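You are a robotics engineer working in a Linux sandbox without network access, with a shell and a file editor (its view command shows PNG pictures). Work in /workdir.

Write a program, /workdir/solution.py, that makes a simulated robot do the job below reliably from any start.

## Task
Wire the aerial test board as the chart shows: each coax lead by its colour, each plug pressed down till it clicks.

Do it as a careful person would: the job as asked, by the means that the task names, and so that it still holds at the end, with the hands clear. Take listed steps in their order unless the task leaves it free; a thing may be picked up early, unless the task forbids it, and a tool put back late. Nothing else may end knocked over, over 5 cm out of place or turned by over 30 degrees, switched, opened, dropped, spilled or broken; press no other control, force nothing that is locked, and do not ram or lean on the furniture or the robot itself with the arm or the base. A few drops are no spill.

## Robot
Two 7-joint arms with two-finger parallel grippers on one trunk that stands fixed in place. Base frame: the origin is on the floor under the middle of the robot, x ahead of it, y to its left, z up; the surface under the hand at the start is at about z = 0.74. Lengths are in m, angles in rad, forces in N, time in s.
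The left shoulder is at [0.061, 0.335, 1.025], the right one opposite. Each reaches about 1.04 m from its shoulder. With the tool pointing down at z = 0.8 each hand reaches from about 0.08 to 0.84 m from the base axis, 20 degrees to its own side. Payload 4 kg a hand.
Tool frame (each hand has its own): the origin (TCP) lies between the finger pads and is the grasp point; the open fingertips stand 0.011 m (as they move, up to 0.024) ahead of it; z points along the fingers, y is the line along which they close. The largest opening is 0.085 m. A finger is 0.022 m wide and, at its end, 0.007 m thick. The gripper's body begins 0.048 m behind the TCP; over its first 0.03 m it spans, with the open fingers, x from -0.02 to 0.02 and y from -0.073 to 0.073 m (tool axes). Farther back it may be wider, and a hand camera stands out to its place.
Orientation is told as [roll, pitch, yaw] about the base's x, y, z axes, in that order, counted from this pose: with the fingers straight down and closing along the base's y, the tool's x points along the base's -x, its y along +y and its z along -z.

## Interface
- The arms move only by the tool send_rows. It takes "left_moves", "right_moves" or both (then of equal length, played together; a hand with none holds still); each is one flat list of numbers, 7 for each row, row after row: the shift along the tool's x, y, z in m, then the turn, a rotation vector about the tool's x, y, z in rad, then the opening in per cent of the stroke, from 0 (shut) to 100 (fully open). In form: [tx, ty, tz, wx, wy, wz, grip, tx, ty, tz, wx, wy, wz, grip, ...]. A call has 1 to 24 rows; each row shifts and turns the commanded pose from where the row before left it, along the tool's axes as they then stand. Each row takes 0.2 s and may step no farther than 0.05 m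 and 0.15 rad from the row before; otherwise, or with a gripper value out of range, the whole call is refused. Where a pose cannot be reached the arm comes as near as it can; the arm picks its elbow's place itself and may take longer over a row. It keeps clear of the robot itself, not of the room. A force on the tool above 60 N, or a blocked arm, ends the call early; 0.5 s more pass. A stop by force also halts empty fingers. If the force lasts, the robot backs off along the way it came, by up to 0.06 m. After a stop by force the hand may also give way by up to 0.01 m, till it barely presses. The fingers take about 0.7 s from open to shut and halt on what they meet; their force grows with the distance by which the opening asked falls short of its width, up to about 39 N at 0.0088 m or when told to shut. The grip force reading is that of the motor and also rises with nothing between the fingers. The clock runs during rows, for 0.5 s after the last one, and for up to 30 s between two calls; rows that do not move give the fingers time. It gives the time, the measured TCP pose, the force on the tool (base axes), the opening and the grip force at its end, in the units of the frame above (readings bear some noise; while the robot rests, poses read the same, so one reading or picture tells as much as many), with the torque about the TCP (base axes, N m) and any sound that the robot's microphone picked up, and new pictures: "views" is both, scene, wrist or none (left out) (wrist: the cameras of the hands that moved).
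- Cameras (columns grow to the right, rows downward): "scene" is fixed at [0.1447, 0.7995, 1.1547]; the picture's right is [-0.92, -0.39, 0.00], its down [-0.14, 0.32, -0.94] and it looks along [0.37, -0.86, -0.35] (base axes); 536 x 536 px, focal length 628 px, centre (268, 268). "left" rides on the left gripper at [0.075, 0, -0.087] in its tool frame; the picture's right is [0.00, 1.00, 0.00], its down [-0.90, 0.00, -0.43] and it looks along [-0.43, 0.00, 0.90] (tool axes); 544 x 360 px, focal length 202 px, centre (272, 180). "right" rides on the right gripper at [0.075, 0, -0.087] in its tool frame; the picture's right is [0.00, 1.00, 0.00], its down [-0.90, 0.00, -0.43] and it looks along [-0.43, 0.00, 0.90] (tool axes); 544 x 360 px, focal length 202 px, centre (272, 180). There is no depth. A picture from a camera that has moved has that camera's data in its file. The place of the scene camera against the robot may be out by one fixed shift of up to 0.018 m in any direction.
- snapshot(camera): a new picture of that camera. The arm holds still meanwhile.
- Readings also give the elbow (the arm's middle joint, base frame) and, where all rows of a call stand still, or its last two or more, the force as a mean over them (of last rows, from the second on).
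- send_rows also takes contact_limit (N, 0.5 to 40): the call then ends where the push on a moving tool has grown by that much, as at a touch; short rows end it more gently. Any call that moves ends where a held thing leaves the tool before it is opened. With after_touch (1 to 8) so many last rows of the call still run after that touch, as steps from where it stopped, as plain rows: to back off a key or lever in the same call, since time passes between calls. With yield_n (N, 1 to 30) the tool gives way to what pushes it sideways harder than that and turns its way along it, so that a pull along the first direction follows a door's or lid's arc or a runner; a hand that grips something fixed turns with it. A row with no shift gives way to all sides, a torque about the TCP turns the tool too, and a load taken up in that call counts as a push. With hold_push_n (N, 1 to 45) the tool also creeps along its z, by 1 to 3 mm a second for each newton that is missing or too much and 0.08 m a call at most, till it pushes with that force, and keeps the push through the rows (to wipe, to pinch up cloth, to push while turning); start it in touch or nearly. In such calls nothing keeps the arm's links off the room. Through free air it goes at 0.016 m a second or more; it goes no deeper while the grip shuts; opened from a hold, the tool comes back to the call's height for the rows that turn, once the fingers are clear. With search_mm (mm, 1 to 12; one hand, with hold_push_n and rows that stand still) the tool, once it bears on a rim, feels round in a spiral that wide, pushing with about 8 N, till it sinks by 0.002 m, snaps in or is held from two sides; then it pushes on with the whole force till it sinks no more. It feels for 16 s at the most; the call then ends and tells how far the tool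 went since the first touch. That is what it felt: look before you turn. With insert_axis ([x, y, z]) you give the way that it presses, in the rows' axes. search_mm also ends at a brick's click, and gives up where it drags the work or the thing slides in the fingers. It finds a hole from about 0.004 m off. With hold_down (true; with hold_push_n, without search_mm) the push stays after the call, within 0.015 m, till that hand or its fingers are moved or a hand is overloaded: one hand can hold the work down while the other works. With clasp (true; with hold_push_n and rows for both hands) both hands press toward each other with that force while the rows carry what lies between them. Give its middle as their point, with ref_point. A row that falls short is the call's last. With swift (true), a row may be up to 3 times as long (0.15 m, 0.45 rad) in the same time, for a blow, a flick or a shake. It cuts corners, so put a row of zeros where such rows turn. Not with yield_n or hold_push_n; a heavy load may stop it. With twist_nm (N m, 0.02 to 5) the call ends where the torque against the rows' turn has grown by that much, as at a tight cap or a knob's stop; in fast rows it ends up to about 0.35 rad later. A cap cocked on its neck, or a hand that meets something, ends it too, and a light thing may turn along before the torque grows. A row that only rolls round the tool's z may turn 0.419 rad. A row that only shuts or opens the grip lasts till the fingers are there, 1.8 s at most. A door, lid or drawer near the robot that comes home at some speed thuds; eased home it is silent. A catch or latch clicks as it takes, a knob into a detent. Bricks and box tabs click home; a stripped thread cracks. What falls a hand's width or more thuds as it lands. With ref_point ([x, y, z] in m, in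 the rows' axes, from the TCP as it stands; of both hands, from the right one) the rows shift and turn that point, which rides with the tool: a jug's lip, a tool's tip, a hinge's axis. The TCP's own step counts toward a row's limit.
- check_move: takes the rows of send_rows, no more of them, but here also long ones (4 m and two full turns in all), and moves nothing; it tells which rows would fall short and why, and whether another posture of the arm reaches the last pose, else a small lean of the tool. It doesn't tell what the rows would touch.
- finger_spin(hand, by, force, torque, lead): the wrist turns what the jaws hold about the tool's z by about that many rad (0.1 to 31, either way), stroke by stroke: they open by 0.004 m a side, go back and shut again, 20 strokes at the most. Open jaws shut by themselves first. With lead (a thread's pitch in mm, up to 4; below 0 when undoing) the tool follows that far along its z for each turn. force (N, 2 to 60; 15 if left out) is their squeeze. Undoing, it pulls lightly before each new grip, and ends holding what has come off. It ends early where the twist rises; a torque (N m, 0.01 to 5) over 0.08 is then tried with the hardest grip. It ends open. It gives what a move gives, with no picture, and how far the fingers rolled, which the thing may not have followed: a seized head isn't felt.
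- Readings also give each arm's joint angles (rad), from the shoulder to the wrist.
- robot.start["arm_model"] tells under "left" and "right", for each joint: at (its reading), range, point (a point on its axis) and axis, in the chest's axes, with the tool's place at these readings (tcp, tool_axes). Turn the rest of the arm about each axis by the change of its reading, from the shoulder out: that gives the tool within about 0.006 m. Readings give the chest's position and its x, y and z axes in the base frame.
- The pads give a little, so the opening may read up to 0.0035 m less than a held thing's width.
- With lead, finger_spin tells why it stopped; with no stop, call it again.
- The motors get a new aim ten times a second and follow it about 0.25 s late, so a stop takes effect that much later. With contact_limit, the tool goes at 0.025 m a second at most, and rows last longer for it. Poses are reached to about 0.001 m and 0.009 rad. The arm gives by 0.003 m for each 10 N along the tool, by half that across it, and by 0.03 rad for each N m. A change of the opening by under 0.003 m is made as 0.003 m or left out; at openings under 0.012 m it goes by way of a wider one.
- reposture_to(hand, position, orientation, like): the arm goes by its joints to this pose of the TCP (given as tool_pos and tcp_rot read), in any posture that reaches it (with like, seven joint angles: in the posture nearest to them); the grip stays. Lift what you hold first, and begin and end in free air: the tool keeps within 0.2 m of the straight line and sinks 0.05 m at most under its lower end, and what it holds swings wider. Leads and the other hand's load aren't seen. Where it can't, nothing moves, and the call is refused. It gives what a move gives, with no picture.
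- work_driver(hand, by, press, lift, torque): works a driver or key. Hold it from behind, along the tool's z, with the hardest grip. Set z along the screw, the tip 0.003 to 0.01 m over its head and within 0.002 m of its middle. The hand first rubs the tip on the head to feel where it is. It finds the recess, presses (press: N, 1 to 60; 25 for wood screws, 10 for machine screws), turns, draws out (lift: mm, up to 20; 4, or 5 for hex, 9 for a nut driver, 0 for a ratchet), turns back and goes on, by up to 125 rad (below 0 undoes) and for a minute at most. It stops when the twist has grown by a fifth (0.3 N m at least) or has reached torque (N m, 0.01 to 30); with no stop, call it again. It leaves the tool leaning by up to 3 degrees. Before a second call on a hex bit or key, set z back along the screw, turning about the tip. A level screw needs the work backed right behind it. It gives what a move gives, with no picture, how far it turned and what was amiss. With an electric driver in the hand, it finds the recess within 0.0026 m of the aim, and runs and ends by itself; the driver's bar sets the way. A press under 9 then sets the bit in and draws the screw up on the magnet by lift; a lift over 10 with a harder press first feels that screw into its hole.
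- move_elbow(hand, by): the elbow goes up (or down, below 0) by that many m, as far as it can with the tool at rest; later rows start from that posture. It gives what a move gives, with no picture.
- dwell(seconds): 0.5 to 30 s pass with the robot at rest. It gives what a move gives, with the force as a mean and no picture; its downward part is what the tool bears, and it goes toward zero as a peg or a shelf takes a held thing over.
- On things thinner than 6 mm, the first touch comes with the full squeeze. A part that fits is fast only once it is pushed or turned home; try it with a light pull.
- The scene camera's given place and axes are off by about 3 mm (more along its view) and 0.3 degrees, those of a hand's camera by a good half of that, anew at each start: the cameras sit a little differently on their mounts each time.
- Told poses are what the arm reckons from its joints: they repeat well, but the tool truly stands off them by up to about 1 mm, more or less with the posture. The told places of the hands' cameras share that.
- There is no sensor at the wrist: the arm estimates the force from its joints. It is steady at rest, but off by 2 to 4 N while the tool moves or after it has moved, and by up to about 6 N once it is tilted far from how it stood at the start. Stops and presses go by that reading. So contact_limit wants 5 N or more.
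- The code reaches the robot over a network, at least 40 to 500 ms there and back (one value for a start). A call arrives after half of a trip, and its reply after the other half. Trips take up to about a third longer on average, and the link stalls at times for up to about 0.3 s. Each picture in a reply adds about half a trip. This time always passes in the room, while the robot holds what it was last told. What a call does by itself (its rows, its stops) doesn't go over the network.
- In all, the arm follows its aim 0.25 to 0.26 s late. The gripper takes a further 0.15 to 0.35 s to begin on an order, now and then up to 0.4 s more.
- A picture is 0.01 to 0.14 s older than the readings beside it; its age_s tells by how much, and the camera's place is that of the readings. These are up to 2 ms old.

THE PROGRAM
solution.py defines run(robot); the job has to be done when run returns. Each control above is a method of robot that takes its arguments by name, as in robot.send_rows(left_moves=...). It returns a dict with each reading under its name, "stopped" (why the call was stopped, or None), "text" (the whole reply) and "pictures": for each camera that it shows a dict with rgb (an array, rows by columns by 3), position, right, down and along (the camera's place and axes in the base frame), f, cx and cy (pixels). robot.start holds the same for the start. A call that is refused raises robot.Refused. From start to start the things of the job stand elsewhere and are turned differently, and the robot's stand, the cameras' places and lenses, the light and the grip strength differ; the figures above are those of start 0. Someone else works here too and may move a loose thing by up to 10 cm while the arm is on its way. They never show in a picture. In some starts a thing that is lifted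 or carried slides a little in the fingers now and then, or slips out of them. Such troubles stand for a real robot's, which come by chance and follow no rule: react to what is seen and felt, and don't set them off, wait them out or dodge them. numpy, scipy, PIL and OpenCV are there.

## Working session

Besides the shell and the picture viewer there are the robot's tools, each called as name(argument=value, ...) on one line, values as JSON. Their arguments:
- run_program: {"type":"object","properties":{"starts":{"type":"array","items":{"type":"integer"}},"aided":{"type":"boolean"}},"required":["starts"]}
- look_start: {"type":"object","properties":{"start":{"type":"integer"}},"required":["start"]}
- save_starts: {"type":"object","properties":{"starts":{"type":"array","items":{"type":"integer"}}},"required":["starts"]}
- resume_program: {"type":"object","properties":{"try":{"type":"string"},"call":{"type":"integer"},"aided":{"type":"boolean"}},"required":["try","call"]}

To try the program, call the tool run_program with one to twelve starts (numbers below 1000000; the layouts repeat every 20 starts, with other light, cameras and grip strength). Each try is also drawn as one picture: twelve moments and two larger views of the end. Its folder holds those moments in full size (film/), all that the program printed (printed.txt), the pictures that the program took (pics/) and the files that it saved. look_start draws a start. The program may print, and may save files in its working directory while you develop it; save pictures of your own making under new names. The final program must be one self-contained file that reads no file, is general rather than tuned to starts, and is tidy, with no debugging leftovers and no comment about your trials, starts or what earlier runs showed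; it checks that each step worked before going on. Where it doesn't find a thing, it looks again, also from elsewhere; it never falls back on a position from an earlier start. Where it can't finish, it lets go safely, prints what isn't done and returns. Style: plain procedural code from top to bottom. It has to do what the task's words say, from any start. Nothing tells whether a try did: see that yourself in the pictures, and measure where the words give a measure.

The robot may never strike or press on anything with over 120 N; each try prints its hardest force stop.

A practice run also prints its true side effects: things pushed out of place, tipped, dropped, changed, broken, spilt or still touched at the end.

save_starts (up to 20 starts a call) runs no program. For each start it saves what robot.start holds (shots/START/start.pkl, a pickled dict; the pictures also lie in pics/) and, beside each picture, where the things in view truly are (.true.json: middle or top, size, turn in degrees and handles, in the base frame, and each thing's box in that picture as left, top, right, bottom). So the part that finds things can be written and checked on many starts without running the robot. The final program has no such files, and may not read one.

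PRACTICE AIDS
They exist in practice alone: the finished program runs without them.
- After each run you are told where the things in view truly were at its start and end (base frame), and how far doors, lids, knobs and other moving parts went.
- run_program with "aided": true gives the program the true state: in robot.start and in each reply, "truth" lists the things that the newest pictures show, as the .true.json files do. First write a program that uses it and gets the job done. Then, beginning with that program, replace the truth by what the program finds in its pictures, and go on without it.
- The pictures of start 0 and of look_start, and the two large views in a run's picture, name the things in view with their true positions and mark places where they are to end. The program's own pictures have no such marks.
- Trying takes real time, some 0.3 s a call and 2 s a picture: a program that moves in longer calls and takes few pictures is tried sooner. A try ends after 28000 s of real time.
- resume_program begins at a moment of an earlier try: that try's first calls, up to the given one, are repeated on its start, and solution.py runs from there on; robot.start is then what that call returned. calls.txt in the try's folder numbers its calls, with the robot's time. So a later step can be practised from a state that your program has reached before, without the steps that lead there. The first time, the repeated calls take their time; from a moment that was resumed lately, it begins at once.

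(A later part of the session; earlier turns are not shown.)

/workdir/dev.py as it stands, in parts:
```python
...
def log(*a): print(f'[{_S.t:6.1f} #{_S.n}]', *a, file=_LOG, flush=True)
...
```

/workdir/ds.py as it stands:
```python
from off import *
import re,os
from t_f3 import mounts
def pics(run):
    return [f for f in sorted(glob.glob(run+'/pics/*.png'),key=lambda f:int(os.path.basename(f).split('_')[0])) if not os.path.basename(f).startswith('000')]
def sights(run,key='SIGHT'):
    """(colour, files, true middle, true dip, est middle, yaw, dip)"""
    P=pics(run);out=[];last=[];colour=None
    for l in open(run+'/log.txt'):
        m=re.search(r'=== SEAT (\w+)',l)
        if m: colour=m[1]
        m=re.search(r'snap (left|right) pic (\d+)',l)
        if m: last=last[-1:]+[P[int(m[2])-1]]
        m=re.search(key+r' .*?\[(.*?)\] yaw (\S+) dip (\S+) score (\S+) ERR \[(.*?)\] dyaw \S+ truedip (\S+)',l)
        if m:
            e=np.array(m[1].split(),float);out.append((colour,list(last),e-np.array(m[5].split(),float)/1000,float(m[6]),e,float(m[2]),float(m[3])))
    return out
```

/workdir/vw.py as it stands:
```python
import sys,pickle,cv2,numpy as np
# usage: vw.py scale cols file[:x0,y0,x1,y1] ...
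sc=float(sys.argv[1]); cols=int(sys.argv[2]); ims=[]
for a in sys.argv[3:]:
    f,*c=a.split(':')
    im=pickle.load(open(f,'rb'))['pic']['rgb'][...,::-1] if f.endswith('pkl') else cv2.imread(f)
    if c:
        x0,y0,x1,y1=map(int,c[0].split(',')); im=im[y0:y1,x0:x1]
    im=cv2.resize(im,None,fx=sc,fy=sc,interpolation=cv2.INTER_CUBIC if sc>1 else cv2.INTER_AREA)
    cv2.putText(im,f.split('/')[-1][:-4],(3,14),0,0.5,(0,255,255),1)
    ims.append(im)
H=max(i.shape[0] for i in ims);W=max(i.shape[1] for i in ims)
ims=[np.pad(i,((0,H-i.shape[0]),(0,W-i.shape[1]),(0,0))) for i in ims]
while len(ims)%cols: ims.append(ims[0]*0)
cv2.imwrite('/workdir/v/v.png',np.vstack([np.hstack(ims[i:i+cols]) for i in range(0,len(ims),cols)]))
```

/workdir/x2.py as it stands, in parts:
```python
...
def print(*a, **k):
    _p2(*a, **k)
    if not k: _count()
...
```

```bash
cd /workdir && cp -r src src_042 && python3 pp.py -b 042; python3 pp.py 042_start137 | tail -30
```

```text
## 042_start121
#280 red [r0.15 b-0 t+51 d12] L splIN c11.0 38/-45>-0+ ROOM !something was in the fingers' wa
#306 red L splIN c11.2 38/-46>-15+ s4.5 F R UNCL
#370 red REPRESS splitter IN R
#426 gre [r0.12 b-13 t+43 d37] L earOUT c8.9 38/-53>0+ F OK-4 !done: all leads are wired as the
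## 042_start122
#333 gre [r0.09 b-36 t+50 d45] L earOUT c8.5 38/-46>-0+ !plug slipped out of the fingers
#365 gre L earOUT c20.2 38/82>-0- pop#386 F OK-2 CHECKED 9 {}
#416 yel - - - AGAIN L None c3.1 31/-75>0 pop#444
#486 yel [r0.11 b-12 t-43 d-0] R earIN c10.4 31/-103>-15+ OK-0 !done: all leads are wired as the
## 042_start124
#336 gre [r0.12 b-28 t+44 d24] L earOUT c8.5 38/-64>0+ OK-1 !done: all leads are wired as the
## 042_start127
#153 yel NONE L None c1.1 8/-8>-0
#211 yel - - AGAIN L srcOUT c4.5 45/-15>45 land132 nat+18 pop#233 F OK-2
#251 yel [r0.13 b-14 t+35 d16] L earIN c10.2 38/-13>15+ !plug was not gripped cleanly
#270 yel NONE AGAIN L None c4.4 45/15>-0 pop#282
#464 gre [r0.14 b-3 t+26 d37] L earOUT c8.6 38/-70>0+ F OK-2 !done: all leads are wired as the
## 042_start130
#88 blu R splOUT1 c6.5 31/14>-45 land-108 nat-27 F F F !plug did not go into its socket
#194 blu [r0.09 b+33 t-73 d-43] NONE AGAIN R splOUT1 c12.7 45/-90>-90 land-108 nat-27 pop#208 OK0
#228 blu [r0.09 b+15 t-80 d69] R metA c7.3 45/45>-60- left the tool#248 !plug slipped out of the fingers
#473 gre [r0.12 b+7 t+67 d20] L earOUT c3.1 38/-29>0+ F OK-3 !done: all leads are wired as the
## 042_start132
#55 pur [r0.15 b+7 t-40 d21] R metB c8.9 45/38>-60- REF OK-6
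#92 blu R splOUT1 c7.0 31/53>-45 land-108 nat-27 REF OK-4
#239 red L ampOUT c6.0 31/19>15 land84 nat+21 F F F !plug did not go into its socket
#397 gre [r0.12 b+11 t-46 d16] L earOUT c3.0 38/-100>0+ left the tool#417 !left arm was stopped: stopped (l
#421 gre L earOUT c4.2 38/-106>-0+ F OK-1 !done: all leads are wired as the
## 042_start133
#238 red L ampOUT c10.1 38/-43>15 land84 nat+21 ROOM !something was in the fingers' wa
#366 gre [r0.17 b+17 t+28 d8] L earOUT c2.9 38/-68>0+ OK-3 !done: all leads are wired as the
## 042_start134
#86 blu R splOUT1 c6.3 31/-13>-30 land-102 nat-18 F F F !plug did not go into its socket
#393 gre [r0.12 b+31 t-24 d14] R earOUT c2.8 38/-78>-0+ OK-2 !done: all leads are wired as the
## 042_start135
#340 gre [r0.12 b+38 t-25 d15] L earOUT c3.2 45/-79>-0+ OK-5 !done: all leads are wired as the
## 042_start136
#336 gre [r0.12 b+25 t-31 d14] R earOUT c3.5 45/-85>0+ OK-2 !done: all leads are wired as the
## 042_start137
#56 pur - - - - AGAIN R splOUT2 c3.1 45/-105>-75 land-90 nat-30 pop#88 OK-0
#323 red [r0.17 b-7 t+36 d15] L splIN c11.2 38/-60>-0+ ROOM !something was in the fingers' wa
#349 red L splIN c11.5 45/-59>-0+ left the tool#364 !plug slipped out of the fingers
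#368 red AGAIN R ampOUT c12.2 45/-15>0 land102 nat+18 pop#383 OK0
#401 red [r0.17 b-7 t+40 d16] L splIN c8.3 38/-38>-15+ s4.5 R UNCL
#446 red REPRESS splitter IN !plug in splitter IN did not clic
#454 red - - - - AGAIN R None c4.1 45/0>0 pop#483
#533 red - - - - AGAIN R ampOUT c15.6 38/0>-15 land54 nat+21 pop#568 OK-1
#628 gre [r0.10 b+17 t+74 d27] L earOUT c2.8 38/-34>15+ left the tool#648 !left arm was stopped: stopped (l
#652 gre NONE AGAIN L None c3.5 38/-90>0 pop#666
#711 gre - - - - AGAIN L ampIN c7.7 45/-135>-135 land126 nat-21 pop#744 s9.0 OK-0
#762 gre - - - - AGAIN L None c4.2 38/-105>-0 pop#792
#802 gre NONE L None c8.0 8/118>0 ROOM !something was in the fingers' wa
#820 gre L ampIN c12.5 45/32>15 land90 nat+15 s6.0 R UNCL
#866 gre REPRESS amplifier IN !plug in amplifier IN did not cli
#877 red - - - NONE AGAIN L None c3.0 45/0>0 pop#908
#920 red - L ampOUT c18.9 38/-19>-135 land126 nat+9 OK-2 thud#954 CHECKED 6 {}
#1003 gre R ampIN c11.5 38/144>0 land54 nat+36 OK-3 thud#1037
#1038 gre - - - [r0.05 b+106 t+47 d-1] AGAIN L ampIN c10.5 45/-135>-135 land126 nat-36 pop#1072 OK0
#1089 gre - [r0.09 b-14 t-35 d-0] NONE AGAIN R None c3.0 38/-30>-0 pop#1111
#1202 yel - NONE AGAIN L None c3.3 38/0>0 pop#1220
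#1263 yel [r0.12 b+5 t-47 d16] L earIN c12.0 38/-161>-0+ !plug no longer lies where it was
#1277 yel R earIN c10.1 31/-141>-15+ !plug was not gripped cleanly
#1300 yel AGAIN L srcOUT c15.9 38/-120>-45 land114 nat+21 pop#1318 OK-0
#1335 yel [r0.13 b+12 t-47 d-0] NONE AGAIN L None c3.8 38/-60>-0 pop#1348
#1414 yel [r0.19 b+19 t-33 d28] L earIN c12.5 31/-75>15+ F R OK28 !done: all leads are wired as the
## 042_start139
#327 gre [r0.10 b+44 t-28 d21] R earOUT c3.5 45/-80>0+ OK-1 !done: all leads are wired as the
#401 red [r0.17 b-7 t+40 d16] L splIN c8.3 38/-38>-15+ s4.5 R UNCL
#446 red REPRESS splitter IN !plug in splitter IN did not clic
#454 red - - - - AGAIN R None c4.1 45/0>0 pop#483
#496 red R ampOUT c17.9 38/22>-0 land84 nat+6 F OK-1
#533 red - - - - AGAIN R ampOUT c15.6 38/0>-15 land54 nat+21 pop#568 OK-1
#585 gre R ampIN c5.8 31/-27>-0 land72 nat+18 F OK-2
#628 gre [r0.10 b+17 t+74 d27] L earOUT c2.8 38/-34>15+ left the tool#648 !left arm was stopped: stopped (l
#652 gre NONE AGAIN L None c3.5 38/-90>0 pop#666
#677 gre L ampIN c6.6 31/112>15 land102 nat+3 OK-0
#711 gre - - - - AGAIN L ampIN c7.7 45/-135>-135 land126 nat-21 pop#744 s9.0 OK-0
#762 gre - - - - AGAIN L None c4.2 38/-105>-0 pop#792
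#802 gre NONE L None c8.0 8/118>0 ROOM !something was in the fingers' wa
#820 gre L ampIN c12.5 45/32>15 land90 nat+15 s6.0 R UNCL
#866 gre REPRESS amplifier IN !plug in amplifier IN did not cli
#877 red - - - NONE AGAIN L None c3.0 45/0>0 pop#908
#920 red - L ampOUT c18.9 38/-19>-135 land126 nat+9 OK-2 thud#954 CHECKED 6 {}
#971 red [r0.24 b+2 t+12 d14] L splIN c9.9 38/-42>0+ OK-1
#1003 gre R ampIN c11.5 38/144>0 land54 nat+36 OK-3 thud#1037
#1038 gre - - - [r0.05 b+106 t+47 d-1] AGAIN L ampIN c10.5 45/-135>-135 land126 nat-36 pop#1072 OK0
#1089 gre - [r0.09 b-14 t-35 d-0] NONE AGAIN R None c3.0 38/-30>-0 pop#1111
#1121 gre L ampIN c16.6 31/-139>-135 land126 nat+9 OK0
#1157 gre [r0.16 b+34 t-70 d-0] L earOUT c11.1 38/-124>0+ F OK-1
#1202 yel - NONE AGAIN L None c3.3 38/0>0 pop#1220
#1232 yel L srcOUT c16.0 45/22>-30 land66 nat-6 OK-1
#1263 yel [r0.12 b+5 t-47 d16] L earIN c12.0 38/-161>-0+ !plug no longer lies where it was
#1277 yel R earIN c10.1 31/-141>-15+ !plug was not gripped cleanly
#1300 yel AGAIN L srcOUT c15.9 38/-120>-45 land114 nat+21 pop#1318 OK-0
#1335 yel [r0.13 b+12 t-47 d-0] NONE AGAIN L None c3.8 38/-60>-0 pop#1348
#1360 yel - - L srcOUT c35.2 38/1>60 land138 nat+12 R OK25
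#1414 yel [r0.19 b+19 t-33 d28] L earIN c12.5 31/-75>15+ F R OK28 !done: all leads are wired as the
```

View /workdir/runs/042_start137/film.png

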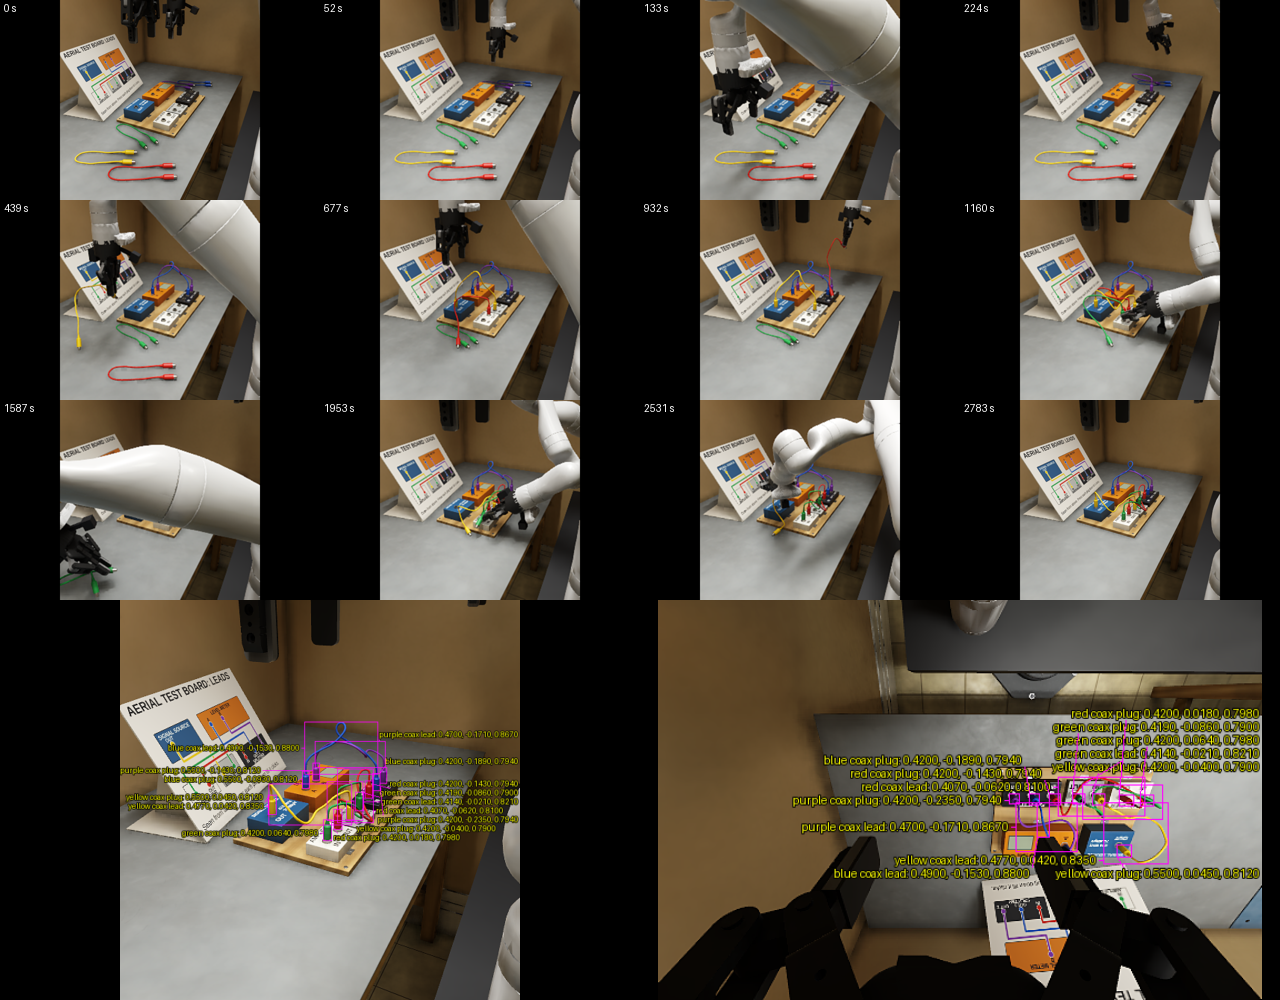

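```bash
cd /workdir && grep -h "FOUND none" runs/042_start137/log.txt | cut -c1-220 | awk 'NR%2==1' ; grep BOARD runs/042_start137/log.txt | cut -c1-80; cat t_why.py | head -40; cat pic.py
```

```text
[ 119.3 #63] FOUND none purple [(array([ 0.42 , -0.235,  0.794]), -241.0, 90), (array([ 0.226, -0.334,  0.722]), -181.0, 48)]
[ 135.1 #74] FOUND none purple [(array([ 0.42 , -0.235,  0.794]), -241.0, 90), (array([ 0.226, -0.334,  0.722]), -181.0, 48)]
[ 838.0 #460] FOUND none red [(array([ 0.451, -0.1  ,  0.786]), -124.0, 57), (array([0.42 , 0.018, 0.798]), -152.0, 89)]
[ 856.0 #471] FOUND none red [(array([ 0.451, -0.1  ,  0.786]), -124.0, 57), (array([0.42 , 0.018, 0.798]), -152.0, 89)]
[ 996.6 #543] FOUND none red [(array([ 0.497, -0.011,  0.768]), -44.0, 31), (array([0.421, 0.018, 0.798]), -134.0, 87)]
[1014.4 #554] FOUND none red [(array([ 0.497, -0.011,  0.768]), -44.0, 31), (array([0.421, 0.018, 0.798]), -134.0, 87)]
[1348.4 #718] FOUND none green [(array([0.42 , 0.064, 0.799]), -136.0, 89), (array([0.431, 0.093, 0.793]), -154.0, 39)]
[1371.0 #730] FOUND none green [(array([0.42 , 0.064, 0.799]), -136.0, 89), (array([0.431, 0.093, 0.793]), -154.0, 39)]
[1446.8 #768] FOUND none green [(array([0.42 , 0.065, 0.798]), -136.0, 88), (array([0.431, 0.093, 0.792]), -154.0, 40)]
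[1467.5 #779] FOUND none green [(array([0.42 , 0.065, 0.798]), -136.0, 88), (array([0.431, 0.093, 0.792]), -154.0, 40)]
[1664.0 #881] FOUND none red [(array([ 0.405, -0.013,  0.765]), -129.0, 22), (array([0.42 , 0.018, 0.798]), -149.0, 90)]
[1681.4 #891] FOUND none red [(array([ 0.405, -0.013,  0.765]), -129.0, 22), (array([0.42 , 0.018, 0.798]), -149.0, 90)]
[1975.7 #1046] FOUND none green [(array([0.372, 0.08 , 0.763]), -12.0, 17), (array([0.42 , 0.064, 0.798]), 76.0, 90)]
[1994.6 #1057] FOUND none green [(array([0.372, 0.08 , 0.763]), -12.0, 17), (array([0.42 , 0.064, 0.798]), 76.0, 90)]
[2301.2 #1207] FOUND none yellow [(array([ 0.421, -0.038,  0.792]), -191.0, 85), (array([0.484, 0.113, 0.752]), -190.0, 19)]
[2606.0 #1368] FOUND none yellow [(array([0.236, 0.339, 0.695]), -239.0, 85), (array([0.325, 0.342, 0.751]), -186.0, 17)]
[  40.7 #20] BOARD [ 0.4194 -0.0855  0.0006] {'left': array([ 0.0009,  0.0012,  
from t_y import *
import core
def load(run,n):
    job=state(run,n);T=open(f'runs/{run}/log.txt').read()
    blk=[b for b in re.split(r'(?=\[ *[\d.]+ #\d+\] === SEAT)',T) if re.match(rf'\[ *[\d.]+ #{n}\] === SEAT',b)][0]
    c=re.search(r'SEAT (\w+)',blk)[1];calls=re.findall(r'#(\d+)\] +snap',blk.split('PLAN')[0])[-2:]
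    V=[view(f,job.mounts) for h,f in views_of(run,calls)]
    return job,c,find_plugs(job,V,c),{o:table_clutter(job,V[1],o) for o in HUES}
def feasible(job,plan):
    for tilt in (0,-.4):
        plan.tilt=tilt
        if plan_postures(job,plan) is not None: return 'ok' if not tilt else 'tilt'
    return 'NO'
if __name__=='__main__':
    job,c,plugs,CL=load(sys.argv[1],sys.argv[2]);print(c,job.board,[fmt(p) for p in plugs])
    goals=socket_goals(job,c,CL,lambda:0);P=all_plans(job,c,plugs,goals,CL,lambda:0);seen=set()
    for p in P:
        k=(p.hand[0],p.socket,round(np.degrees(p.goal[4])),round(np.degrees(p.bend)),p.sense)
        if k in seen: continue
        f=feasible(job,p)
        if f!='NO': seen.add(k)
        elif (k,0) in seen: continue
        seen.add((k,0))
        b=carried(np.vstack([HAND_BALLS,finger_balls(.03)]),*pose_of(p.goal))
        print(k,'lean %.0f cost %.1f seat %.1f pressed %.0fmm'%(np.degrees(p.lean),p.cost,stance_cost(job,p.hand,p.goal,.03),-1000*cord_clearance(job,b)),'land',p.landing is not None and round(np.degrees(bearing(p.landing-socket_top(job,p.socket)))),f)
        if len(seen)>int(sys.argv[3]): break
import sys,os,re
from ds import pics
# pic.py scale cols run:call[:crop] ... -> the last picture at or before a call
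fs=[]
for a in sys.argv[3:]:
    run,call,*crop=a.split(':');P=pics('runs/'+run);k=None
    for l in open(f'runs/{run}/log.txt'):
        m=re.search(r'#(\d+)\].*snap \w+ pic (\d+)',l)
        if m and int(m[1])<=int(call): k=int(m[2])
    fs.append(':'.join([P[k-1]]+crop))
os.system(f'python3 vw.py {sys.argv[1]} {sys.argv[2]} '+' '.join(fs))
```

```bash
cd /workdir && cat c.sh; W=200 ./c.sh 042_start134 86 135 | cut -c1-210; cat t_tilt.py
```

```text
#!/bin/bash
# c.sh run from to [grep-filter]
awk -v a=$2 -v b=$3 '{ if (match($0,/#[0-9]+\]/)) n=substr($0,RSTART+1,RLENGTH-2)+0; if (n>=a && n<=b) print }' /workdir/runs/$1/log.txt | grep -E "${4:-.}" | grep -v "snap [a-z]* pic [0-9]* \[\]" | sed -E 's/^\[ *[0-9.]+ (#[0-9]+)\]/\1/; s/ Q \[.*//; s/stopped in row [0-9]+ \([a-z ]*\): the force on the tool changed[^|]*/STOP/; s/send ([lr]) /\1 /; s/ G [0-9.]*//; s/array//g; s/ +/ /g; s/-0\. /0 /g' | cut -c1-${W:-170}
#86 r [0.561, 0.0285, 0.9425] [ 0 -46. -61.] F [0.8, -0.4, 0.8] gap 0.0852 
#86 === SEAT blue real 113
#87 repo r [0.4931, 0.0082, 1.3135] [ 22. -17. -54.] F [1.1, 1.6, -0.4] gap 0.0852 
#88 repo r [0.5778, -0.2329, 0.9124] [ 0. 0. -0.] F [1.2, 1.0, -0.2] gap 0.0852 
#90 repo r [0.5778, -0.3728, 0.9131] [0 0 -0.] F [1.5, 1.0, 0.9] gap 0.0852 
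#91 FOUND blue [ 0.5161 -0.3301 0.7475] yaw 166 dip -0 score 0.91 ERR [0.1 0.9 0.5] dyaw -1 truedip 0
#91 FOUND blue [ 0.5262 -0.2875 0.7475] yaw 167 dip -0 score 0.90 ERR [0.2 0.5 0.5] dyaw -0 truedip 0
#91 PLAN right splitter OUT 1 tilt 0 cost 6.3 lean 31 gyaw -13 yaw -30 gap 0.032 land [ 0.4193 -0.3283] plug [ 0.5262 -0.2875 0.7475] sense 0 bend -90 top [ 0.4702 -0.0886]
#92 repo r [0.5341, -0.2892, 0.927] [ 0 31. -14.] F [2.1, 0.0, 0.9] gap 0.0852 
#93 r [0.5426, -0.2504, 0.8465] [ 0 31. -14.] F [0.8, 0.3, 0.4] gap 0.0852 
#95 r [0.5244, -0.3282, 0.8481] [ 0. 31. -13.] F [1.4, 1.7, -0.6] gap 0.0852 
#96 SIGHT [ 0.525 -0.2878 0.7475] yaw 167 dip -0 score 0.92 ERR [-1. 0.2 0.5] dyaw -0 truedip 0
#97 r [0.5323, -0.2895, 0.8372] [ 0. 31. -14.] F [0.8, 1.3, 0.5] gap 0.0316 
#98 r [0.5326, -0.2901, 0.7879] [ 0 31. -13.] F [1.5, 0.6, 0.7] gap 0.0316 
#99 r [0.5325, -0.29, 0.7669] [ 0 31. -13.] F [-0.3, -0.1, 1.2] gap 0.0316 
#100 r [0.5322, -0.2899, 0.768] [ 0 31. -13.] F [0.1, 0.1, 1.0] gap 0.0148 
#101 r [0.5329, -0.29, 0.8075] [ 0 31. -14.] F [0.3, 0.4, -1.2] gap 0.0148 
#102 repo r [0.5266, -0.2883, 1.0556] [ 0. 6. -13.] F [-0.2, 1.1, -0.7] gap 0.0148 
#103 repo r [0.4981, -0.2807, 1.1102] [ 0 0. -16.] F [0.6, -0.3, -1.1] gap 0.0148 
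#104 repo r [0.3634, -0.2443, 1.0848] [ 0 0. -30.] F [2.1, 0.8, 0.6] gap 0.0148 
#105 repo r [0.3776, -0.2391, 0.9856] [ 0. 0. -30.] F [0.0, 0.7, 0.3] gap 0.0148 
#106 repo r [0.4366, -0.199, 0.8858] [ 0 -8. -30.] F [0.6, 1.3, -0.8] gap 0.0148 
#107 repo r [0.4447, -0.1388, 0.874] [ 0. -34. -30.] F [1.3, -0.4, -0.3] gap 0.0148 
#108 repo r [0.4535, -0.0791, 0.8618] [ 0 -59. -30.] F [0.2, 0.9, -0.8] gap 0.0148 
#109 repo r [0.4533, -0.0782, 0.8301] [ 0 -59. -30.] F [-0.6, 0.0, 1.2] gap 0.0148 
#110 shift blue [ 0.4704 -0.0881 0.8223] [0 0.8826]
#110 SLIDE -0.0
#110 INHAND off [-0.8 -0.6 -2. ] dip 85 want 90
#110 OTHER [ 0.497 -0.249 0.761] rel [ 0.123 -0.1263 -0.0691] yaw -127.0 dip 49
#111 r [0.4531, -0.0787, 0.8169] [ 0 -59. -30.] F [0.8, -0.5, -1.0] gap 0.0148 
#112 r [0.4526, -0.0786, 0.8098] [ 0 -59. -30.] F [0.9, 0.5, 1.0] gap 0.0148 STOP
#112 FEEL_ {'hold_push_n': 9, 'search_mm': 3}
#113 r [0.4592, -0.0819, 0.806] [ -2. -61. -27.] F [-0.2, -0.2, 1.6] gap 0.0148 the right tool went since the first touch: [0.0067, -0.0033, -0.0038] | stopped in row 5 (right hand): it sank and bears
#114 repo r [0.458, -0.0819, 0.8072] [ 0. -60. -30.] F [7.8, -2.1, 0.8] gap 0.0148 
#115 r [0.4573, -0.0812, 0.801] [ 1. -61. -31.] F [1.3, -0.1, -1.4] gap 0.0148 STOP
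#116 repo r [0.4578, -0.0815, 0.8015] [ 0. -59. -30.] F [2.1, -1.9, -1.2] gap 0.0148 
#117 r [0.4576, -0.0814, 0.8013] [ 0. -60. -30.] F [1.3, -0.4, -0.7] gap 0.0148 STOP
#118 repo r [0.4576, -0.0814, 0.8013] [ 0. -60. -30.] F [13.5, -3.0, -2.5] gap 0.0148 
#119 r [0.4571, -0.0812, 0.8009] [ 1. -61. -31.] F [0.2, 0.4, 1.2] gap 0.0148 STOP
#120 r [0.4572, -0.0814, 0.8211] [ 0 -61. -31.] F [1.4, 0.8, -0.9] gap 0.0148 
#121 repo r [0.4529, -0.0787, 0.83] [ 0. -59. -30.] F [0.0, -0.3, -1.8] gap 0.0148 
#122 shift blue [ 0.47 -0.0885 0.8221] [-0.002 0.8886]
#122 SLIDE -2.0
#122 INHAND off [-1.6 -0.2 -4.9] dip 83 want 90
#122 OTHER [ 0.497 -0.248 0.76 ] rel [ 0.1229 -0.1245 -0.07 ] yaw -135.0 dip 46
#123 r [0.4526, -0.0789, 0.815] [ 0. -59. -30.] F [1.6, -0.1, -0.4] gap 0.0148 
#124 r [0.4527, -0.0785, 0.8083] [ 0. -59. -30.] F [-0.9, 0.7, 0.4] gap 0.0148 STOP
#124 FEEL_ {'hold_push_n': 9, 'search_mm': 5}
#125 r [0.4576, -0.0816, 0.8033] [ 0. -60. -29.] F [0.7, 0.0, 1.6] gap 0.0148 the right tool went since the first touch: [0.0049, -0.003, -0.005] | stopped in row 5 (right hand): it sank and bears aga
#126 repo r [0.4577, -0.0815, 0.8034] [ 0. -60. -30.] F [8.6, -1.9, -0.7] gap 0.0148 
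#127 r [0.4571, -0.0811, 0.8009] [ 1. -61. -31.] F [0.7, 0.6, 0.8] gap 0.0148 STOP
#128 repo r [0.4578, -0.0816, 0.8015] [ 0. -59. -30.] F [2.9, -0.4, 1.1] gap 0.0148 
#129 r [0.4576, -0.0815, 0.8013] [ 1. -60. -31.] F [0.0, -0.3, -0.2] gap 0.0148 STOP
#130 repo r [0.4575, -0.0815, 0.8013] [ 1. -60. -31.] F [14.8, -2.4, -3.2] gap 0.0148 
#131 r [0.457, -0.081, 0.8009] [ 1. -61. -32.] F [0.7, -0.5, 0.0] gap 0.0148 STOP
#132 r [0.4577, -0.0814, 0.8208] [ 0 -61. -31.] F [0.9, 0.7, -0.7] gap 0.0148 
#133 repo r [0.4535, -0.0786, 0.8296] [ 0. -59. -30.] F [0.8, 1.1, -1.0] gap 0.0148 
#134 shift blue [ 0.4706 -0.0885 0.8217] [-0.002 0.8938]
#134 SLIDE -2.0
#134 INHAND off [-1.3 0 -4.3] dip 84 want 90
#134 OTHER [ 0.496 -0.248 0.76 ] rel [ 0.1217 -0.1253 -0.0696] yaw -136.0 dip 47
#135 r [0.4527, -0.0792, 0.815] [ 0. -59. -30.] F [-0.5, 0.4, -0.6] gap 0.0148 
import re,glob,sys,numpy as np
rows=[]
for run in sorted(sum([glob.glob(f'runs/{r}_start*') for r in sys.argv[1:]],[])):
    L=open(run+'/log.txt').read()
    for seg in L.split('=== SEAT')[1:]:
        if 'SHOVED' in seg: continue
        p=re.findall(r'PLAN (\w+) (.+?) tilt (\S+) cost \S+ lean (\S+) gyaw (\S+) yaw (\S+) gap \S+ land (\S+)',seg)
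        ih=re.findall(r'#(\d+)\] INHAND off \[(.*?)\] dip (\S+) want (\S+)',seg)
        if not p or len(ih)<2 or 'SLIDE' not in seg: continue
        p=p[-1];G=re.findall(r'gap 0.01[45]\d* G (\S+)',seg)
        o0,o1=np.array(ih[0][1].split(),float),np.array(ih[1][1].split(),float)
        out='OK' if re.search('PRESSED off.*\] *\n',seg) else 'BAD'
        rows.append((run[5:],ih[1][0],p[1],int(p[3]),p[6]!='None',float(G[0]),o0,float(ih[0][2])-float(ih[0][3]),o1,float(ih[1][2]),seg.count('FEEL_'),'ROCK' in seg,out))
print(len(rows))
for r in rows:
    if r[9]<86 or r[10]>1 or r[-1]=='BAD' or r[11]: print(*r)
for first in (1,0):
  for lean in (45,38,31):
    R=[r for r in rows if r[3]==lean and r[4]==first]
    d=np.array([r[9] for r in R]);print('first' if first else 'second',lean,len(R),'dip mean %.1f <86: %d'%(d.mean(),(d<86).sum()),'feel %.2f'%np.mean([r[10]>0 for r in R]),'bad',sum(r[-1]=='BAD' for r in R), 'off',np.mean([r[8] for r in R],0).round(1),np.std([r[8] for r in R],0).round(1))
```

```bash
cd /workdir && cat > t_tilt2.py <<'E'
import re,glob,sys,numpy as np
rows=[]
for run in sorted(sum([glob.glob(f'runs/{r}_start*') for r in sys.argv[1:]],[])):
    L=open(run+'/log.txt').read()
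    for seg in L.split('=== SEAT')[1:]:
        if 'SHOVED' in seg or 'AGAIN' in seg: continue
        p=re.findall(r'PLAN (\w+) (.+?) tilt (\S+) cost \S+ lean (\S+) gyaw (\S+) yaw (\S+) gap \S+ land (\S+)',seg)
        ih=re.findall(r'SLIDE (\S+)\n.*?#(\d+)\] INHAND off \[(.*?)\] dip (\S+) want (\S+)',seg)
        if not p or not ih: continue
        p=p[-1];G=re.findall(r'gap 0.01[45]\d* G (\S+)',seg)
        o=np.array(ih[0][2].split(),float);lean=int(p[3]);pitch=np.radians(lean-90)
        # tool axes at yaw 0
        c,s=np.cos(pitch),np.sin(pitch);R=np.array([[c,0,s],[0,1,0],[-s,0,c]])@np.diag([-1.,1,-1]);w=R@o
        out='OK' if re.search(r'PRESSED off.*\] *\n',seg) else 'BAD'
        rows.append((run[5:],ih[0][1],p[0],p[1],lean,p[6]!='None',float(G[0]),w.round(1),float(ih[0][3]),seg.count('FEEL_'),'ROCK' in seg,out,p[4],p[5]))
print(len(rows))
for r in rows:
    if r[11]=='BAD' or r[9]>1: print(*r)
for first in (1,0):
  for lean in (45,38,31):
    R=[r for r in rows if r[4]==lean and r[5]==first]
    d=np.array([r[8] for r in R]);print('first' if first else 'second',lean,len(R),'dip mean %.1f <86: %d'%(d.mean(),(d<86).sum()),'feel %.2f'%np.mean([r[9]>0 for r in R]),'bad',sum(r[11]=='BAD' for r in R), 'off(ahead,aside,up)',np.mean([r[7] for r in R],0).round(1),np.std([r[7] for r in R],0).round(1))
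E
python3 t_tilt2.py 033 036 037 042
```

```text
251
033_start53 594 left earth block OUT 45 False 24.8 [ 1.7 -2.7 -7.5] 79.0 2 False BAD -105 0
037_start75 203 left meter B 45 False 29.3 [4.9 0.  0.9] 81.0 1 True BAD 117 240
042_start121 116 right splitter OUT 1 38 True 26.9 [ 0.4 -0.8  1.3] 89.0 2 True OK -5 -45
042_start121 330 left splitter IN 38 False 26.6 [ 3.5  0.5 -3.3] 84.0 1 True BAD -46 -15
042_start122 359 left earth block OUT 38 False 27.3 [-0.4  0.5  1.4] 86.0 0 False BAD -46 -0
042_start130 117 right splitter OUT 1 31 True 29.2 [-2.6  0.4  1.5] 82.0 3 False BAD 14 -45
042_start130 409 left splitter IN 38 False 29.4 [-0.5  1.3  2.1] 80.0 2 True OK -33 0
042_start134 110 right splitter OUT 1 31 True 36.9 [-1.3 -0.6  1.7] 85.0 3 False BAD -13 -30
042_start137 428 left splitter IN 38 False 40.0 [-1.  -0.1 -1.1] 60.0 0 True BAD -38 -15
042_start137 848 left amplifier IN 45 True 40.4 [0.4 0.2 1. ] 85.0 0 True BAD 32 15
first 45 25 dip mean 88.0 <86: 4 feel 0.36 bad 1 off(ahead,aside,up) [0.1 0.1 0.6] [0.8 0.6 0.7]
first 38 83 dip mean 88.3 <86: 6 feel 0.17 bad 0 off(ahead,aside,up) [-0.1 -0.   1.1] [0.7 0.5 0.6]
first 31 19 dip mean 88.1 <86: 2 feel 0.26 bad 2 off(ahead,aside,up) [-0.2  0.1  0.6] [1.  0.5 0.8]
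second 45 48 dip mean 87.3 <86: 4 feel 0.42 bad 2 off(ahead,aside,up) [0.4 0.1 0.6] [1.1 0.7 1.4]
second 38 69 dip mean 86.2 <86: 14 feel 0.39 bad 3 off(ahead,aside,up) [-0.   0.   0.6] [1.1 0.6 1. ]
second 31 7 dip mean 87.6 <86: 2 feel 0.57 bad 0 off(ahead,aside,up) [0.2 0.2 0.7] [0.8 0.8 0.2]
```

```bash
cd /workdir && python3 pp.py -b 033 036 037 | grep -v "done: all" | cut -c1-130 | awk '/^##/{h=$0;n=0;next}{if(n==0)print h; if(n<5)print; n++; }' | head -150; for f in runs/0{33,36,37,42}_start*; do echo -n "$(basename $f | sed 's/_start/:/')=$(grep -c '=== SEAT' $f/log.txt) "; done
```

```text
## 033_start40
#53 pur [r0.12 b+2 t-33 d23] R metB c3.1 45/33>-60- !plug was not gripped cleanly
#74 pur R metB c3.4 45/38>-60- !plug was not gripped cleanly
#93 pur AGAIN R splOUT2 c4.3 45/-105>-45 land-48 nat-27 pop#106 OK-1
#124 pur [r0.16 b+5 t-15 d15] R metB c2.8 45/117>120+ !plug was not gripped cleanly
#146 pur R metB c3.0 45/117>270+ !plug was not gripped cleanly
## 033_start41
#158 yel - - - - - - - - - !no loose plug was found
#207 yel - - - - - - - - - !no loose plug was found
#252 yel - - - - - - - - - - !no loose plug was found
#305 yel - - - - - - - - - !no loose plug was found
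#350 yel - - - - - - - - - !no loose plug was found
## 033_start45
#91 blu R splOUT1 c6.0 45/30>-30 land-102 nat-18 REF OK-9
## 033_start48
#204 yel [r0.16 b+6 t-38 d18] R earIN c9.1 45/-86>-45+ REF F OK-2
## 033_start53
#345 gre [r0.14 b+2 t+5 d31] L earOUT c6.1 38/-91>0+ !plug was not gripped cleanly
#370 gre L earOUT c5.0 31/-118>15+ !plug no longer lies where it was
#382 gre AGAIN R ampIN c6.8 38/-15>15 land114 nat+21 pop#396 OK-2
#413 gre [r0.17 b+2 t+4 d-0] R earOUT c3.9 38/-62>0+ F OK-3 pop#453 CHECKED 9 {}
#468 gre - NONE AGAIN L None c3.3 38/-90>0 pop#495
## 033_start56
#307 gre L ampIN c15.7 38/9>-135 land126 nat+9 ROOM !something was in the fingers' wa
## 036_start57
#57 pur [r0.14 b+18 t-41 d16] R metB c2.8 45/13>-60- SH SH F R OK22
#163 blu [r0.13 b+1 t-44 d30] R metA c3.2 45/28>-60- SH !plug does not sit rightly in the
## 036_start58
#60 pur [r0.14 b+22 t-41 d15] R metB c2.6 45/25>135+ SH SH s3.5 F R UNCL
#112 pur REPRESS meter B R !plug in meter B did not click
#124 pur REPRESS meter B thud#125 !plug in meter B did not click
#134 pur - - - - AGAIN R None c3.6 38/-60>-0 pop#167
#181 pur NONE NONE !no hand can take a plug
## 036_start59
#55 pur [r0.12 b+17 t-47 d18] R metB c2.8 45/25>120+ SH SH F OK-1
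## 036_start60
#54 pur [r0.13 b+6 t+7 d43] R metB c4.1 45/73>-60- SH s-5.0 R UNCL
#109 pur REPRESS meter B !plug in meter B did not click
#120 pur - - R metB c2.6 38/-138>-60+ SH SH SH SH !fingers did not get round the pl
#170 pur AGAIN R None c4.1 45/-60>-0 pop#183
#195 pur R splOUT2 c12.3 45/18>-45 land-108 nat-27 SH SH R UNCL
## 036_start61
#56 pur [r0.13 b+12 t-46 d18] R metB c10.3 45/26>-60- SH SH F R UNCL
#110 pur REPRESS meter B !plug in meter B did not click
## 036_start62
#240 red L ampOUT c3.4 45/10>15 land84 nat+21 F !plug does not sit rightly in the
#318 red - - - [r0.03 b-38 t-33 d2] AGAIN R ampOUT c9.8 45/0>15 land102 nat+33 pop#350 OK-4
#367 red [r0.04 b-4 t-15 d27] L splIN c9.6 31/-91>-0+ SH SH SH SH !fingers did not get round the pl
#408 red NONE AGAIN R None c4.0 38/-15>0 pop#422
#470 red [r0.18 b+10 t+21 d-0] NONE AGAIN L ampOUT c21.7 45/-15>-135 land126 nat-6 pop#486 OK-8
## 036_start64
#96 blu R splOUT1 c9.9 38/74>-60 land-108 nat-42 ROOM !fingers did not get round the pl
## 036_start67
#63 pur [r0.14 b+16 t-44 d13] R metB c5.6 45/22>-60- SH SH s-4.0 F s-4.5 F s-5.0 F !plug did not go into its socket
#258 yel NONE L None c1.1 8/-8>-0 SH
#322 yel - - AGAIN L srcOUT c4.3 45/-15>45 land132 nat+18 pop#345 OK-1
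#364 yel [r0.14 b-9 t+40 d9] L earIN c11.2 31/-8>30+ SH SH F F R UNCL
#431 yel REPRESS earth block IN !plug in earth block IN did not c
## 036_start71
#56 pur [r0.14 b+1 t-51 d17] R metB c9.7 45/21>135+ SH SH F F F !plug did not go into its socket
#137 pur R metB c8.4 38/14>135+ SH SH F F F !plug did not go into its socket
#208 pur AGAIN L None c4.6 38/0>0 pop#224
#310 blu R splOUT1 c6.2 38/-1>-30 land-102 nat-18 left the tool#330 !right arm was stopped: stopped (
## 036_start72
#56 pur [r0.14 b+11 t-47 d23] R metB c3.2 45/31>-60- SH SH R UNCL
#110 pur REPRESS meter B !plug in meter B did not click
## 036_start73
#21 pur R splOUT2 c1.5 38/-35>-45 land-102 nat-33 thud#39 OK-2
#55 pur [r0.17 b+5 t-36 d19] R metB c2.5 45/42>135+ SH SH F F R UNCL thud#121
#121 pur REPRESS meter B !plug in meter B did not click
#132 pur R metB c4.8 31/-142>-240+ SH SH SH ROOM !fingers did not get round the pl
#169 pur AGAIN R None c3.8 38/-45>0 pop#183 !plug slipped out of the fingers
## 037_start65
#90 blu R splOUT1 c5.9 45/31>-30 land-102 nat-18 REF left the tool#114 !plug slipped out of the fingers
#118 blu [r0.23 b-19 t-47 d-0] R splOUT1 c5.8 45/31>-30 land-102 nat-18 left the tool#134 !right arm was stopped: stopped (
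#138 blu [r0.27 b-13 t-20 d-0] R None c6.5 31/58>0 ROOM !something was in the fingers' wa
#159 blu R splOUT1 c7.0 38/59>-30 land-102 nat-18 ROOM !something was in the fingers' wa
#388 gre L ampIN c6.2 45/4>15 land84 nat+21 !plug slipped out of the fingers
## 037_start66
#306 gre L ampIN c13.0 45/-35>-135 land126 nat+9 left the tool#330 !left arm was stopped: stopped (l
## 037_start68
#160 yel L srcOUT c1.5 45/16>30 land102 nat+18 REF F REF F REF F !plug did not go into its socket
#262 yel - - - - AGAIN R srcOUT c4.4 45/0>45 land132 nat+18 pop#297 OK-0
## 037_start75
#55 pur [r0.08 b-33 t-108 d19] R metB c8.7 45/-30>-60- thud#85 !plug slipped out of the fingers
#85 pur NONE AGAIN R None c3.9 38/-60>-0 pop#103
#176 pur [r0.09 b-21 t-15 d35] L metB c3.0 45/117>240+ F R UNCL
#227 pur REPRESS meter B !plug in meter B did not click
#236 pur R metB c2.3 38/-107>-45+ left the tool#261 !right arm was stopped: stopped (
## 037_start78
#171 yel L srcOUT c1.8 45/-29>15 land78 nat+27 F s-8.0 R UNCL
#229 yel REPRESS source OUT !plug in source OUT did not click
## 037_start80
#161 yel L srcOUT c2.1 45/6>30 land102 nat+18 left the tool#182 !left arm was stopped: stopped (l
#328 gre L ampIN c3.6 31/71>15 land84 nat+21 F R UNCL
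#383 gre REPRESS amplifier IN !plug in amplifier IN did not cli
## 037_start82
#91 blu R splOUT1 c5.6 38/14>-45 land-108 nat-27 !plug slipped out of the fingers
## 037_start87
#168 yel NONE L None c1.1 8/-8>-0
#226 yel - - AGAIN L srcOUT c4.5 45/-15>45 land132 nat+18 pop#249 OK-1
#268 yel [r0.15 b-6 t+42 d13] L earIN c10.0 38/-6>15+ left the tool#290 !left arm was stopped: stopped (l
#294 yel NONE AGAIN R None c4.9 38/30>0 pop#309
#470 gre L ampIN c3.9 31/-35>15 land84 nat+21 F F F !plug did not go into its socket
## 037_start93
#89 blu R splOUT1 c12.0 38/44>-45 land-108 nat-27 ROOM !something was in the fingers' wa
#110 blu [r0.31 b+40 t-47 d-0] R splOUT1 c11.7 38/45>-45 land-108 nat-27 !plug no longer lies where it was
#120 blu [r0.31 b+40 t-47 d-0] R None c6.3 8/25>-0 ROOM !something was in the fingers' wa
#288 red L ampOUT c7.3 45/-35>15 land84 nat+21 ROOM !something was in the fingers' wa
#421 gre [r0.13 b+7 t+9 d16] L earOUT c9.1 38/-87>-0+ !plug was not gripped cleanly
033:40=17 033:41=21 033:42=10 033:43=10 033:45=10 033:46=10 033:48=10 033:49=10 033:50=10 033:53=27 033:54=10 033:56=11 036:57=11 036:58=25 036:59=10 036:60=17 036:61=12 036:62=23 036:64=11 036:67=25 036:71=15 036:72=12 036:73=17 036:75=0 037:63=10 037:65=15 037:66=11 037:68=12 037:69=10 037:75=23 037:78=12 037:80=13 037:82=11 037:87=22 037:91=10 037:93=15 042:121=12 042:122=14 042:124=10 042:127=15 042:130=13 042:132=12 042:133=11 042:134=11 042:135=10 042:136=10 042:137=41 042:139=10 
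```

```bash
cd /workdir && for x in 042_start122 042_start130 042_start132 042_start137 037_start65 037_start66 037_start75 037_start80 037_start82 037_start87; do grep -n "PRINT.*\(slipped\|left the tool\)" runs/$x/log.txt | cut -d: -f1 | while read n; do echo "== $x"; head -$n runs/$x/log.txt | tac | awk '/PLAN/{exit}1' | tac | grep -E "gap 0.0(1[45]|0)" | sed -E 's/^\[ *[0-9.]+ (#[0-9]+)\]/\1/; s/ Q \[.*//; s/ +/ /g' | awk '{l[NR]=$0; if(!k && $0 ~ /gap 0.00|left the tool/) k=NR} END{print "n=" k; for(i=k-1;i<=k;i++) print substr(l[i],1,130)}'; done; done
```

```text
== 042_start122
n=


== 042_start130
n=


== 042_start132
n=


== 042_start137
n=


== 042_start137
n=


== 037_start65
n=


== 037_start65
n=


== 037_start65
n=2
#402 send l [0.3513, 0.1916, 0.7659] [-0. 45. 4.] F [-0.4, 1.6, -0.5] gap 0.0149 G 23.6 
#403 send l [0.3516, 0.1916, 0.8067] [-0. 45. 4.] F [1.1, 2.3, -3.3] gap 0.0084 G 1.5 
== 037_start66
n=


== 037_start75
n=8
#80 repo r [0.4904, -0.0764, 0.866] [ 0. -45. -60.] F [-4.1, -1.5, -0.8] gap 0.0152 G 0.1 
#81 repo r [0.4906, -0.0769, 0.8549] [ 0. -45. -60.] F [-3.7, -1.2, 0.2] gap 0.0068 G 29.3 
== 037_start75
n=


== 037_start80
n=


== 037_start82
n=2
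#108 send r [0.4211, -0.3809, 0.766] [-0. 38. 14.] F [0.0, -1.6, 2.9] gap 0.0149 G 26.1 
#109 send r [0.4218, -0.3815, 0.807] [-0. 38. 14.] F [0.2, -0.6, 1.6] gap 0.0084 G 1.5 
== 037_start87
n=
```

```bash
cd /workdir && cat > t_slip.py <<'E'
import re,glob,sys
for run in sorted(sum([glob.glob(f'runs/{r}_start*') for r in sys.argv[1:]],[])):
    for seg in open(run+'/log.txt').read().split('=== SEAT')[1:]:
        if not re.search('PRINT.*(slipped|left the tool)',seg): continue
        L=[l for l in seg.split('PLAN')[-1].split('\n') if ' gap 0.0' in l and ' F [' in l]
        g=[float(re.search(r'gap (\S+)',l)[1]) for l in L]
        i0=next(i for i,x in enumerate(g) if .0135<x<.0165)
        k=next(i for i in range(i0,len(L)) if g[i]<.0135 or 'left the tool' in L[i])
        print('==',run[5:],seg.split()[0],'step',k-i0, re.search(r'lean \S+',seg)[0], 'first' if 'land None' not in seg else 'second')
        for l in L[k-1:k+1]: print('   ',re.sub(r' +',' ',l[l.index('#'):].split(' Q ')[0])[:125])
E
python3 t_slip.py 033 037 042
```

```text
== 033_start53 green step 2 lean 38 second
    #564] send l [0.3342, 0.2043, 0.8071] [ -0. 38. -95.] F [0.7, -0.1, 0.4] gap 0.0139 G 25.1 
    #566] repo l [0.3567, 0.1872, 0.8815] [ -0. 8. -95.] F [1.3, -1.1, 0.7] gap 0.0 G 18.1 heard: thud | stopped (left hand): the
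== 037_start65 blue step 1 lean 45 first
    #113] send r [0.367, -0.2795, 0.766] [ 0. 45. 31.] F [-2.4, 0.4, 2.9] gap 0.0149 G 24.3 
    #114] send r [0.3669, -0.2791, 0.806] [-0. 45. 31.] F [0.0, -0.8, 0.9] gap 0.0 G 19.6 stopped in row 6 (right hand): the held
== 037_start65 blue step 2 lean 45 first
    #132] send r [0.3655, -0.2761, 0.806] [ 0. 45. 32.] F [-0.8, 1.2, 2.4] gap 0.0149 G 24.0 
    #134] repo r [0.3646, -0.2773, 0.9528] [-0. 23. 31.] F [-0.2, 0.8, 0.5] gap 0.0 G 19.5 heard: thud | stopped (right hand): th
== 037_start65 green step 1 lean 45 first
    #402] send l [0.3513, 0.1916, 0.7659] [-0. 45. 4.] F [-0.4, 1.6, -0.5] gap 0.0149 G 23.6 
    #403] send l [0.3516, 0.1916, 0.8067] [-0. 45. 4.] F [1.1, 2.3, -3.3] gap 0.0084 G 1.5 
== 037_start66 green step 2 lean 45 first
    #328] send l [0.3844, 0.3491, 0.8063] [ -0. 45. -35.] F [0.3, 1.0, -1.5] gap 0.0149 G 26.5 
    #330] repo l [0.394, 0.352, 0.9084] [ 1. 31. -32.] F [-2.2, -1.2, 2.4] gap 0.0 G 21.4 dq0.36 heard: thud | stopped (left hand
== 037_start75 purple step 7 lean 45 second
    #80] repo r [0.4904, -0.0764, 0.866] [ 0. -45. -60.] F [-4.1, -1.5, -0.8] gap 0.0152 G 0.1 
    #81] repo r [0.4906, -0.0769, 0.8549] [ 0. -45. -60.] F [-3.7, -1.2, 0.2] gap 0.0068 G 29.3 
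== 037_start75 purple step 2 lean 38 second
    #259] send r [0.4744, -0.2068, 0.8582] [ -0. 39. -107.] F [1.8, 1.0, -2.1] gap 0.0149 G 30.1 
    #261] repo r [0.4649, -0.1994, 0.8834] [ 0. 16. -107.] F [-0.1, 0.6, -1.1] gap 0.0 G 24.7 stopped (right hand): the held thin
== 037_start80 yellow step 2 lean 45 first
    #180] send l [0.3825, 0.1609, 0.8065] [ 0. 45. 6.] F [2.0, 3.6, -0.2] gap 0.0148 G 0.2 
    #182] repo l [0.3824, 0.1609, 0.8061] [ 0. 45. 6.] F [1.9, 3.7, -0.1] gap 0.0 G 16.9 dq0.65 stopped (left hand): the held thi
== 037_start82 blue step 1 lean 38 first
    #108] send r [0.4211, -0.3809, 0.766] [-0. 38. 14.] F [0.0, -1.6, 2.9] gap 0.0149 G 26.1 
    #109] send r [0.4218, -0.3815, 0.807] [-0. 38. 14.] F [0.2, -0.6, 1.6] gap 0.0084 G 1.5 
== 037_start87 yellow step 2 lean 38 second
    #288] send l [0.5703, 0.2118, 0.8122] [-0. 24. -6.] F [1.1, -1.3, -3.1] gap 0.0148 G 37.1 
    #290] repo l [0.5806, 0.1616, 0.8856] [-0. 3. -3.] F [1.1, -1.4, -0.3] gap 0.0 G 30.0 heard: thud | stopped (left hand): the 
== 042_start122 green step 9 lean 38 second
    #358] repo l [0.4012, -0.0365, 0.8295] [ -0. -52. 0.] F [-2.4, 2.0, -1.6] gap 0.0148 G 27.7 
    #360] send l [0.4019, -0.0369, 0.8217] [ -0. -52. 0.] F [1.1, 1.3, -1.9] gap 0.0 G 22.5 stopped in row 3 (left hand): the for
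== 042_start130 blue step 1 lean 45 second
    #247] send r [0.4542, -0.2885, 0.7841] [ 0. -28. 45.] F [-0.7, 0.0, 2.5] gap 0.015 G 29.0 
    #248] send r [0.4547, -0.2886, 0.823] [ -0. -28. 45.] F [0.4, -1.2, 1.1] gap 0.0 G 22.2 stopped in row 6 (right hand): the he
== 042_start132 green step 2 lean 38 second
    #416] send l [0.4329, 0.1375, 0.8128] [ -0. 21. -101.] F [-0.8, 0.9, -2.4] gap 0.0148 G 24.4 
    #417] repo l [0.4439, 0.1148, 0.8844] [ -0. 3. -94.] F [-0.1, 1.1, -1.3] gap 0.0 G 19.4 stopped (left hand): the held thing l
== 042_start137 red step 1 lean 45 second
    #363] send l [0.4618, 0.1786, 0.7754] [ 0. 27. -58.] F [0.8, -1.2, 6.2] gap 0.0148 G 40.0 
    #364] send l [0.4613, 0.1797, 0.8141] [ 0. 27. -59.] F [-0.7, -0.3, -1.3] gap 0.0 G 32.3 stopped in row 6 (left hand): the he
== 042_start137 green step 2 lean 38 second
    #647] send l [0.422, 0.1656, 0.8184] [ 0. 10. -33.] F [0.6, -0.2, -0.1] gap 0.0148 G 39.9 
    #648] repo l [0.3969, 0.1471, 0.9002] [ 0. 0. -28.] F [0.0, 0.6, -1.0] gap 0.0 G 32.3 stopped (left hand): the held thing lef
```

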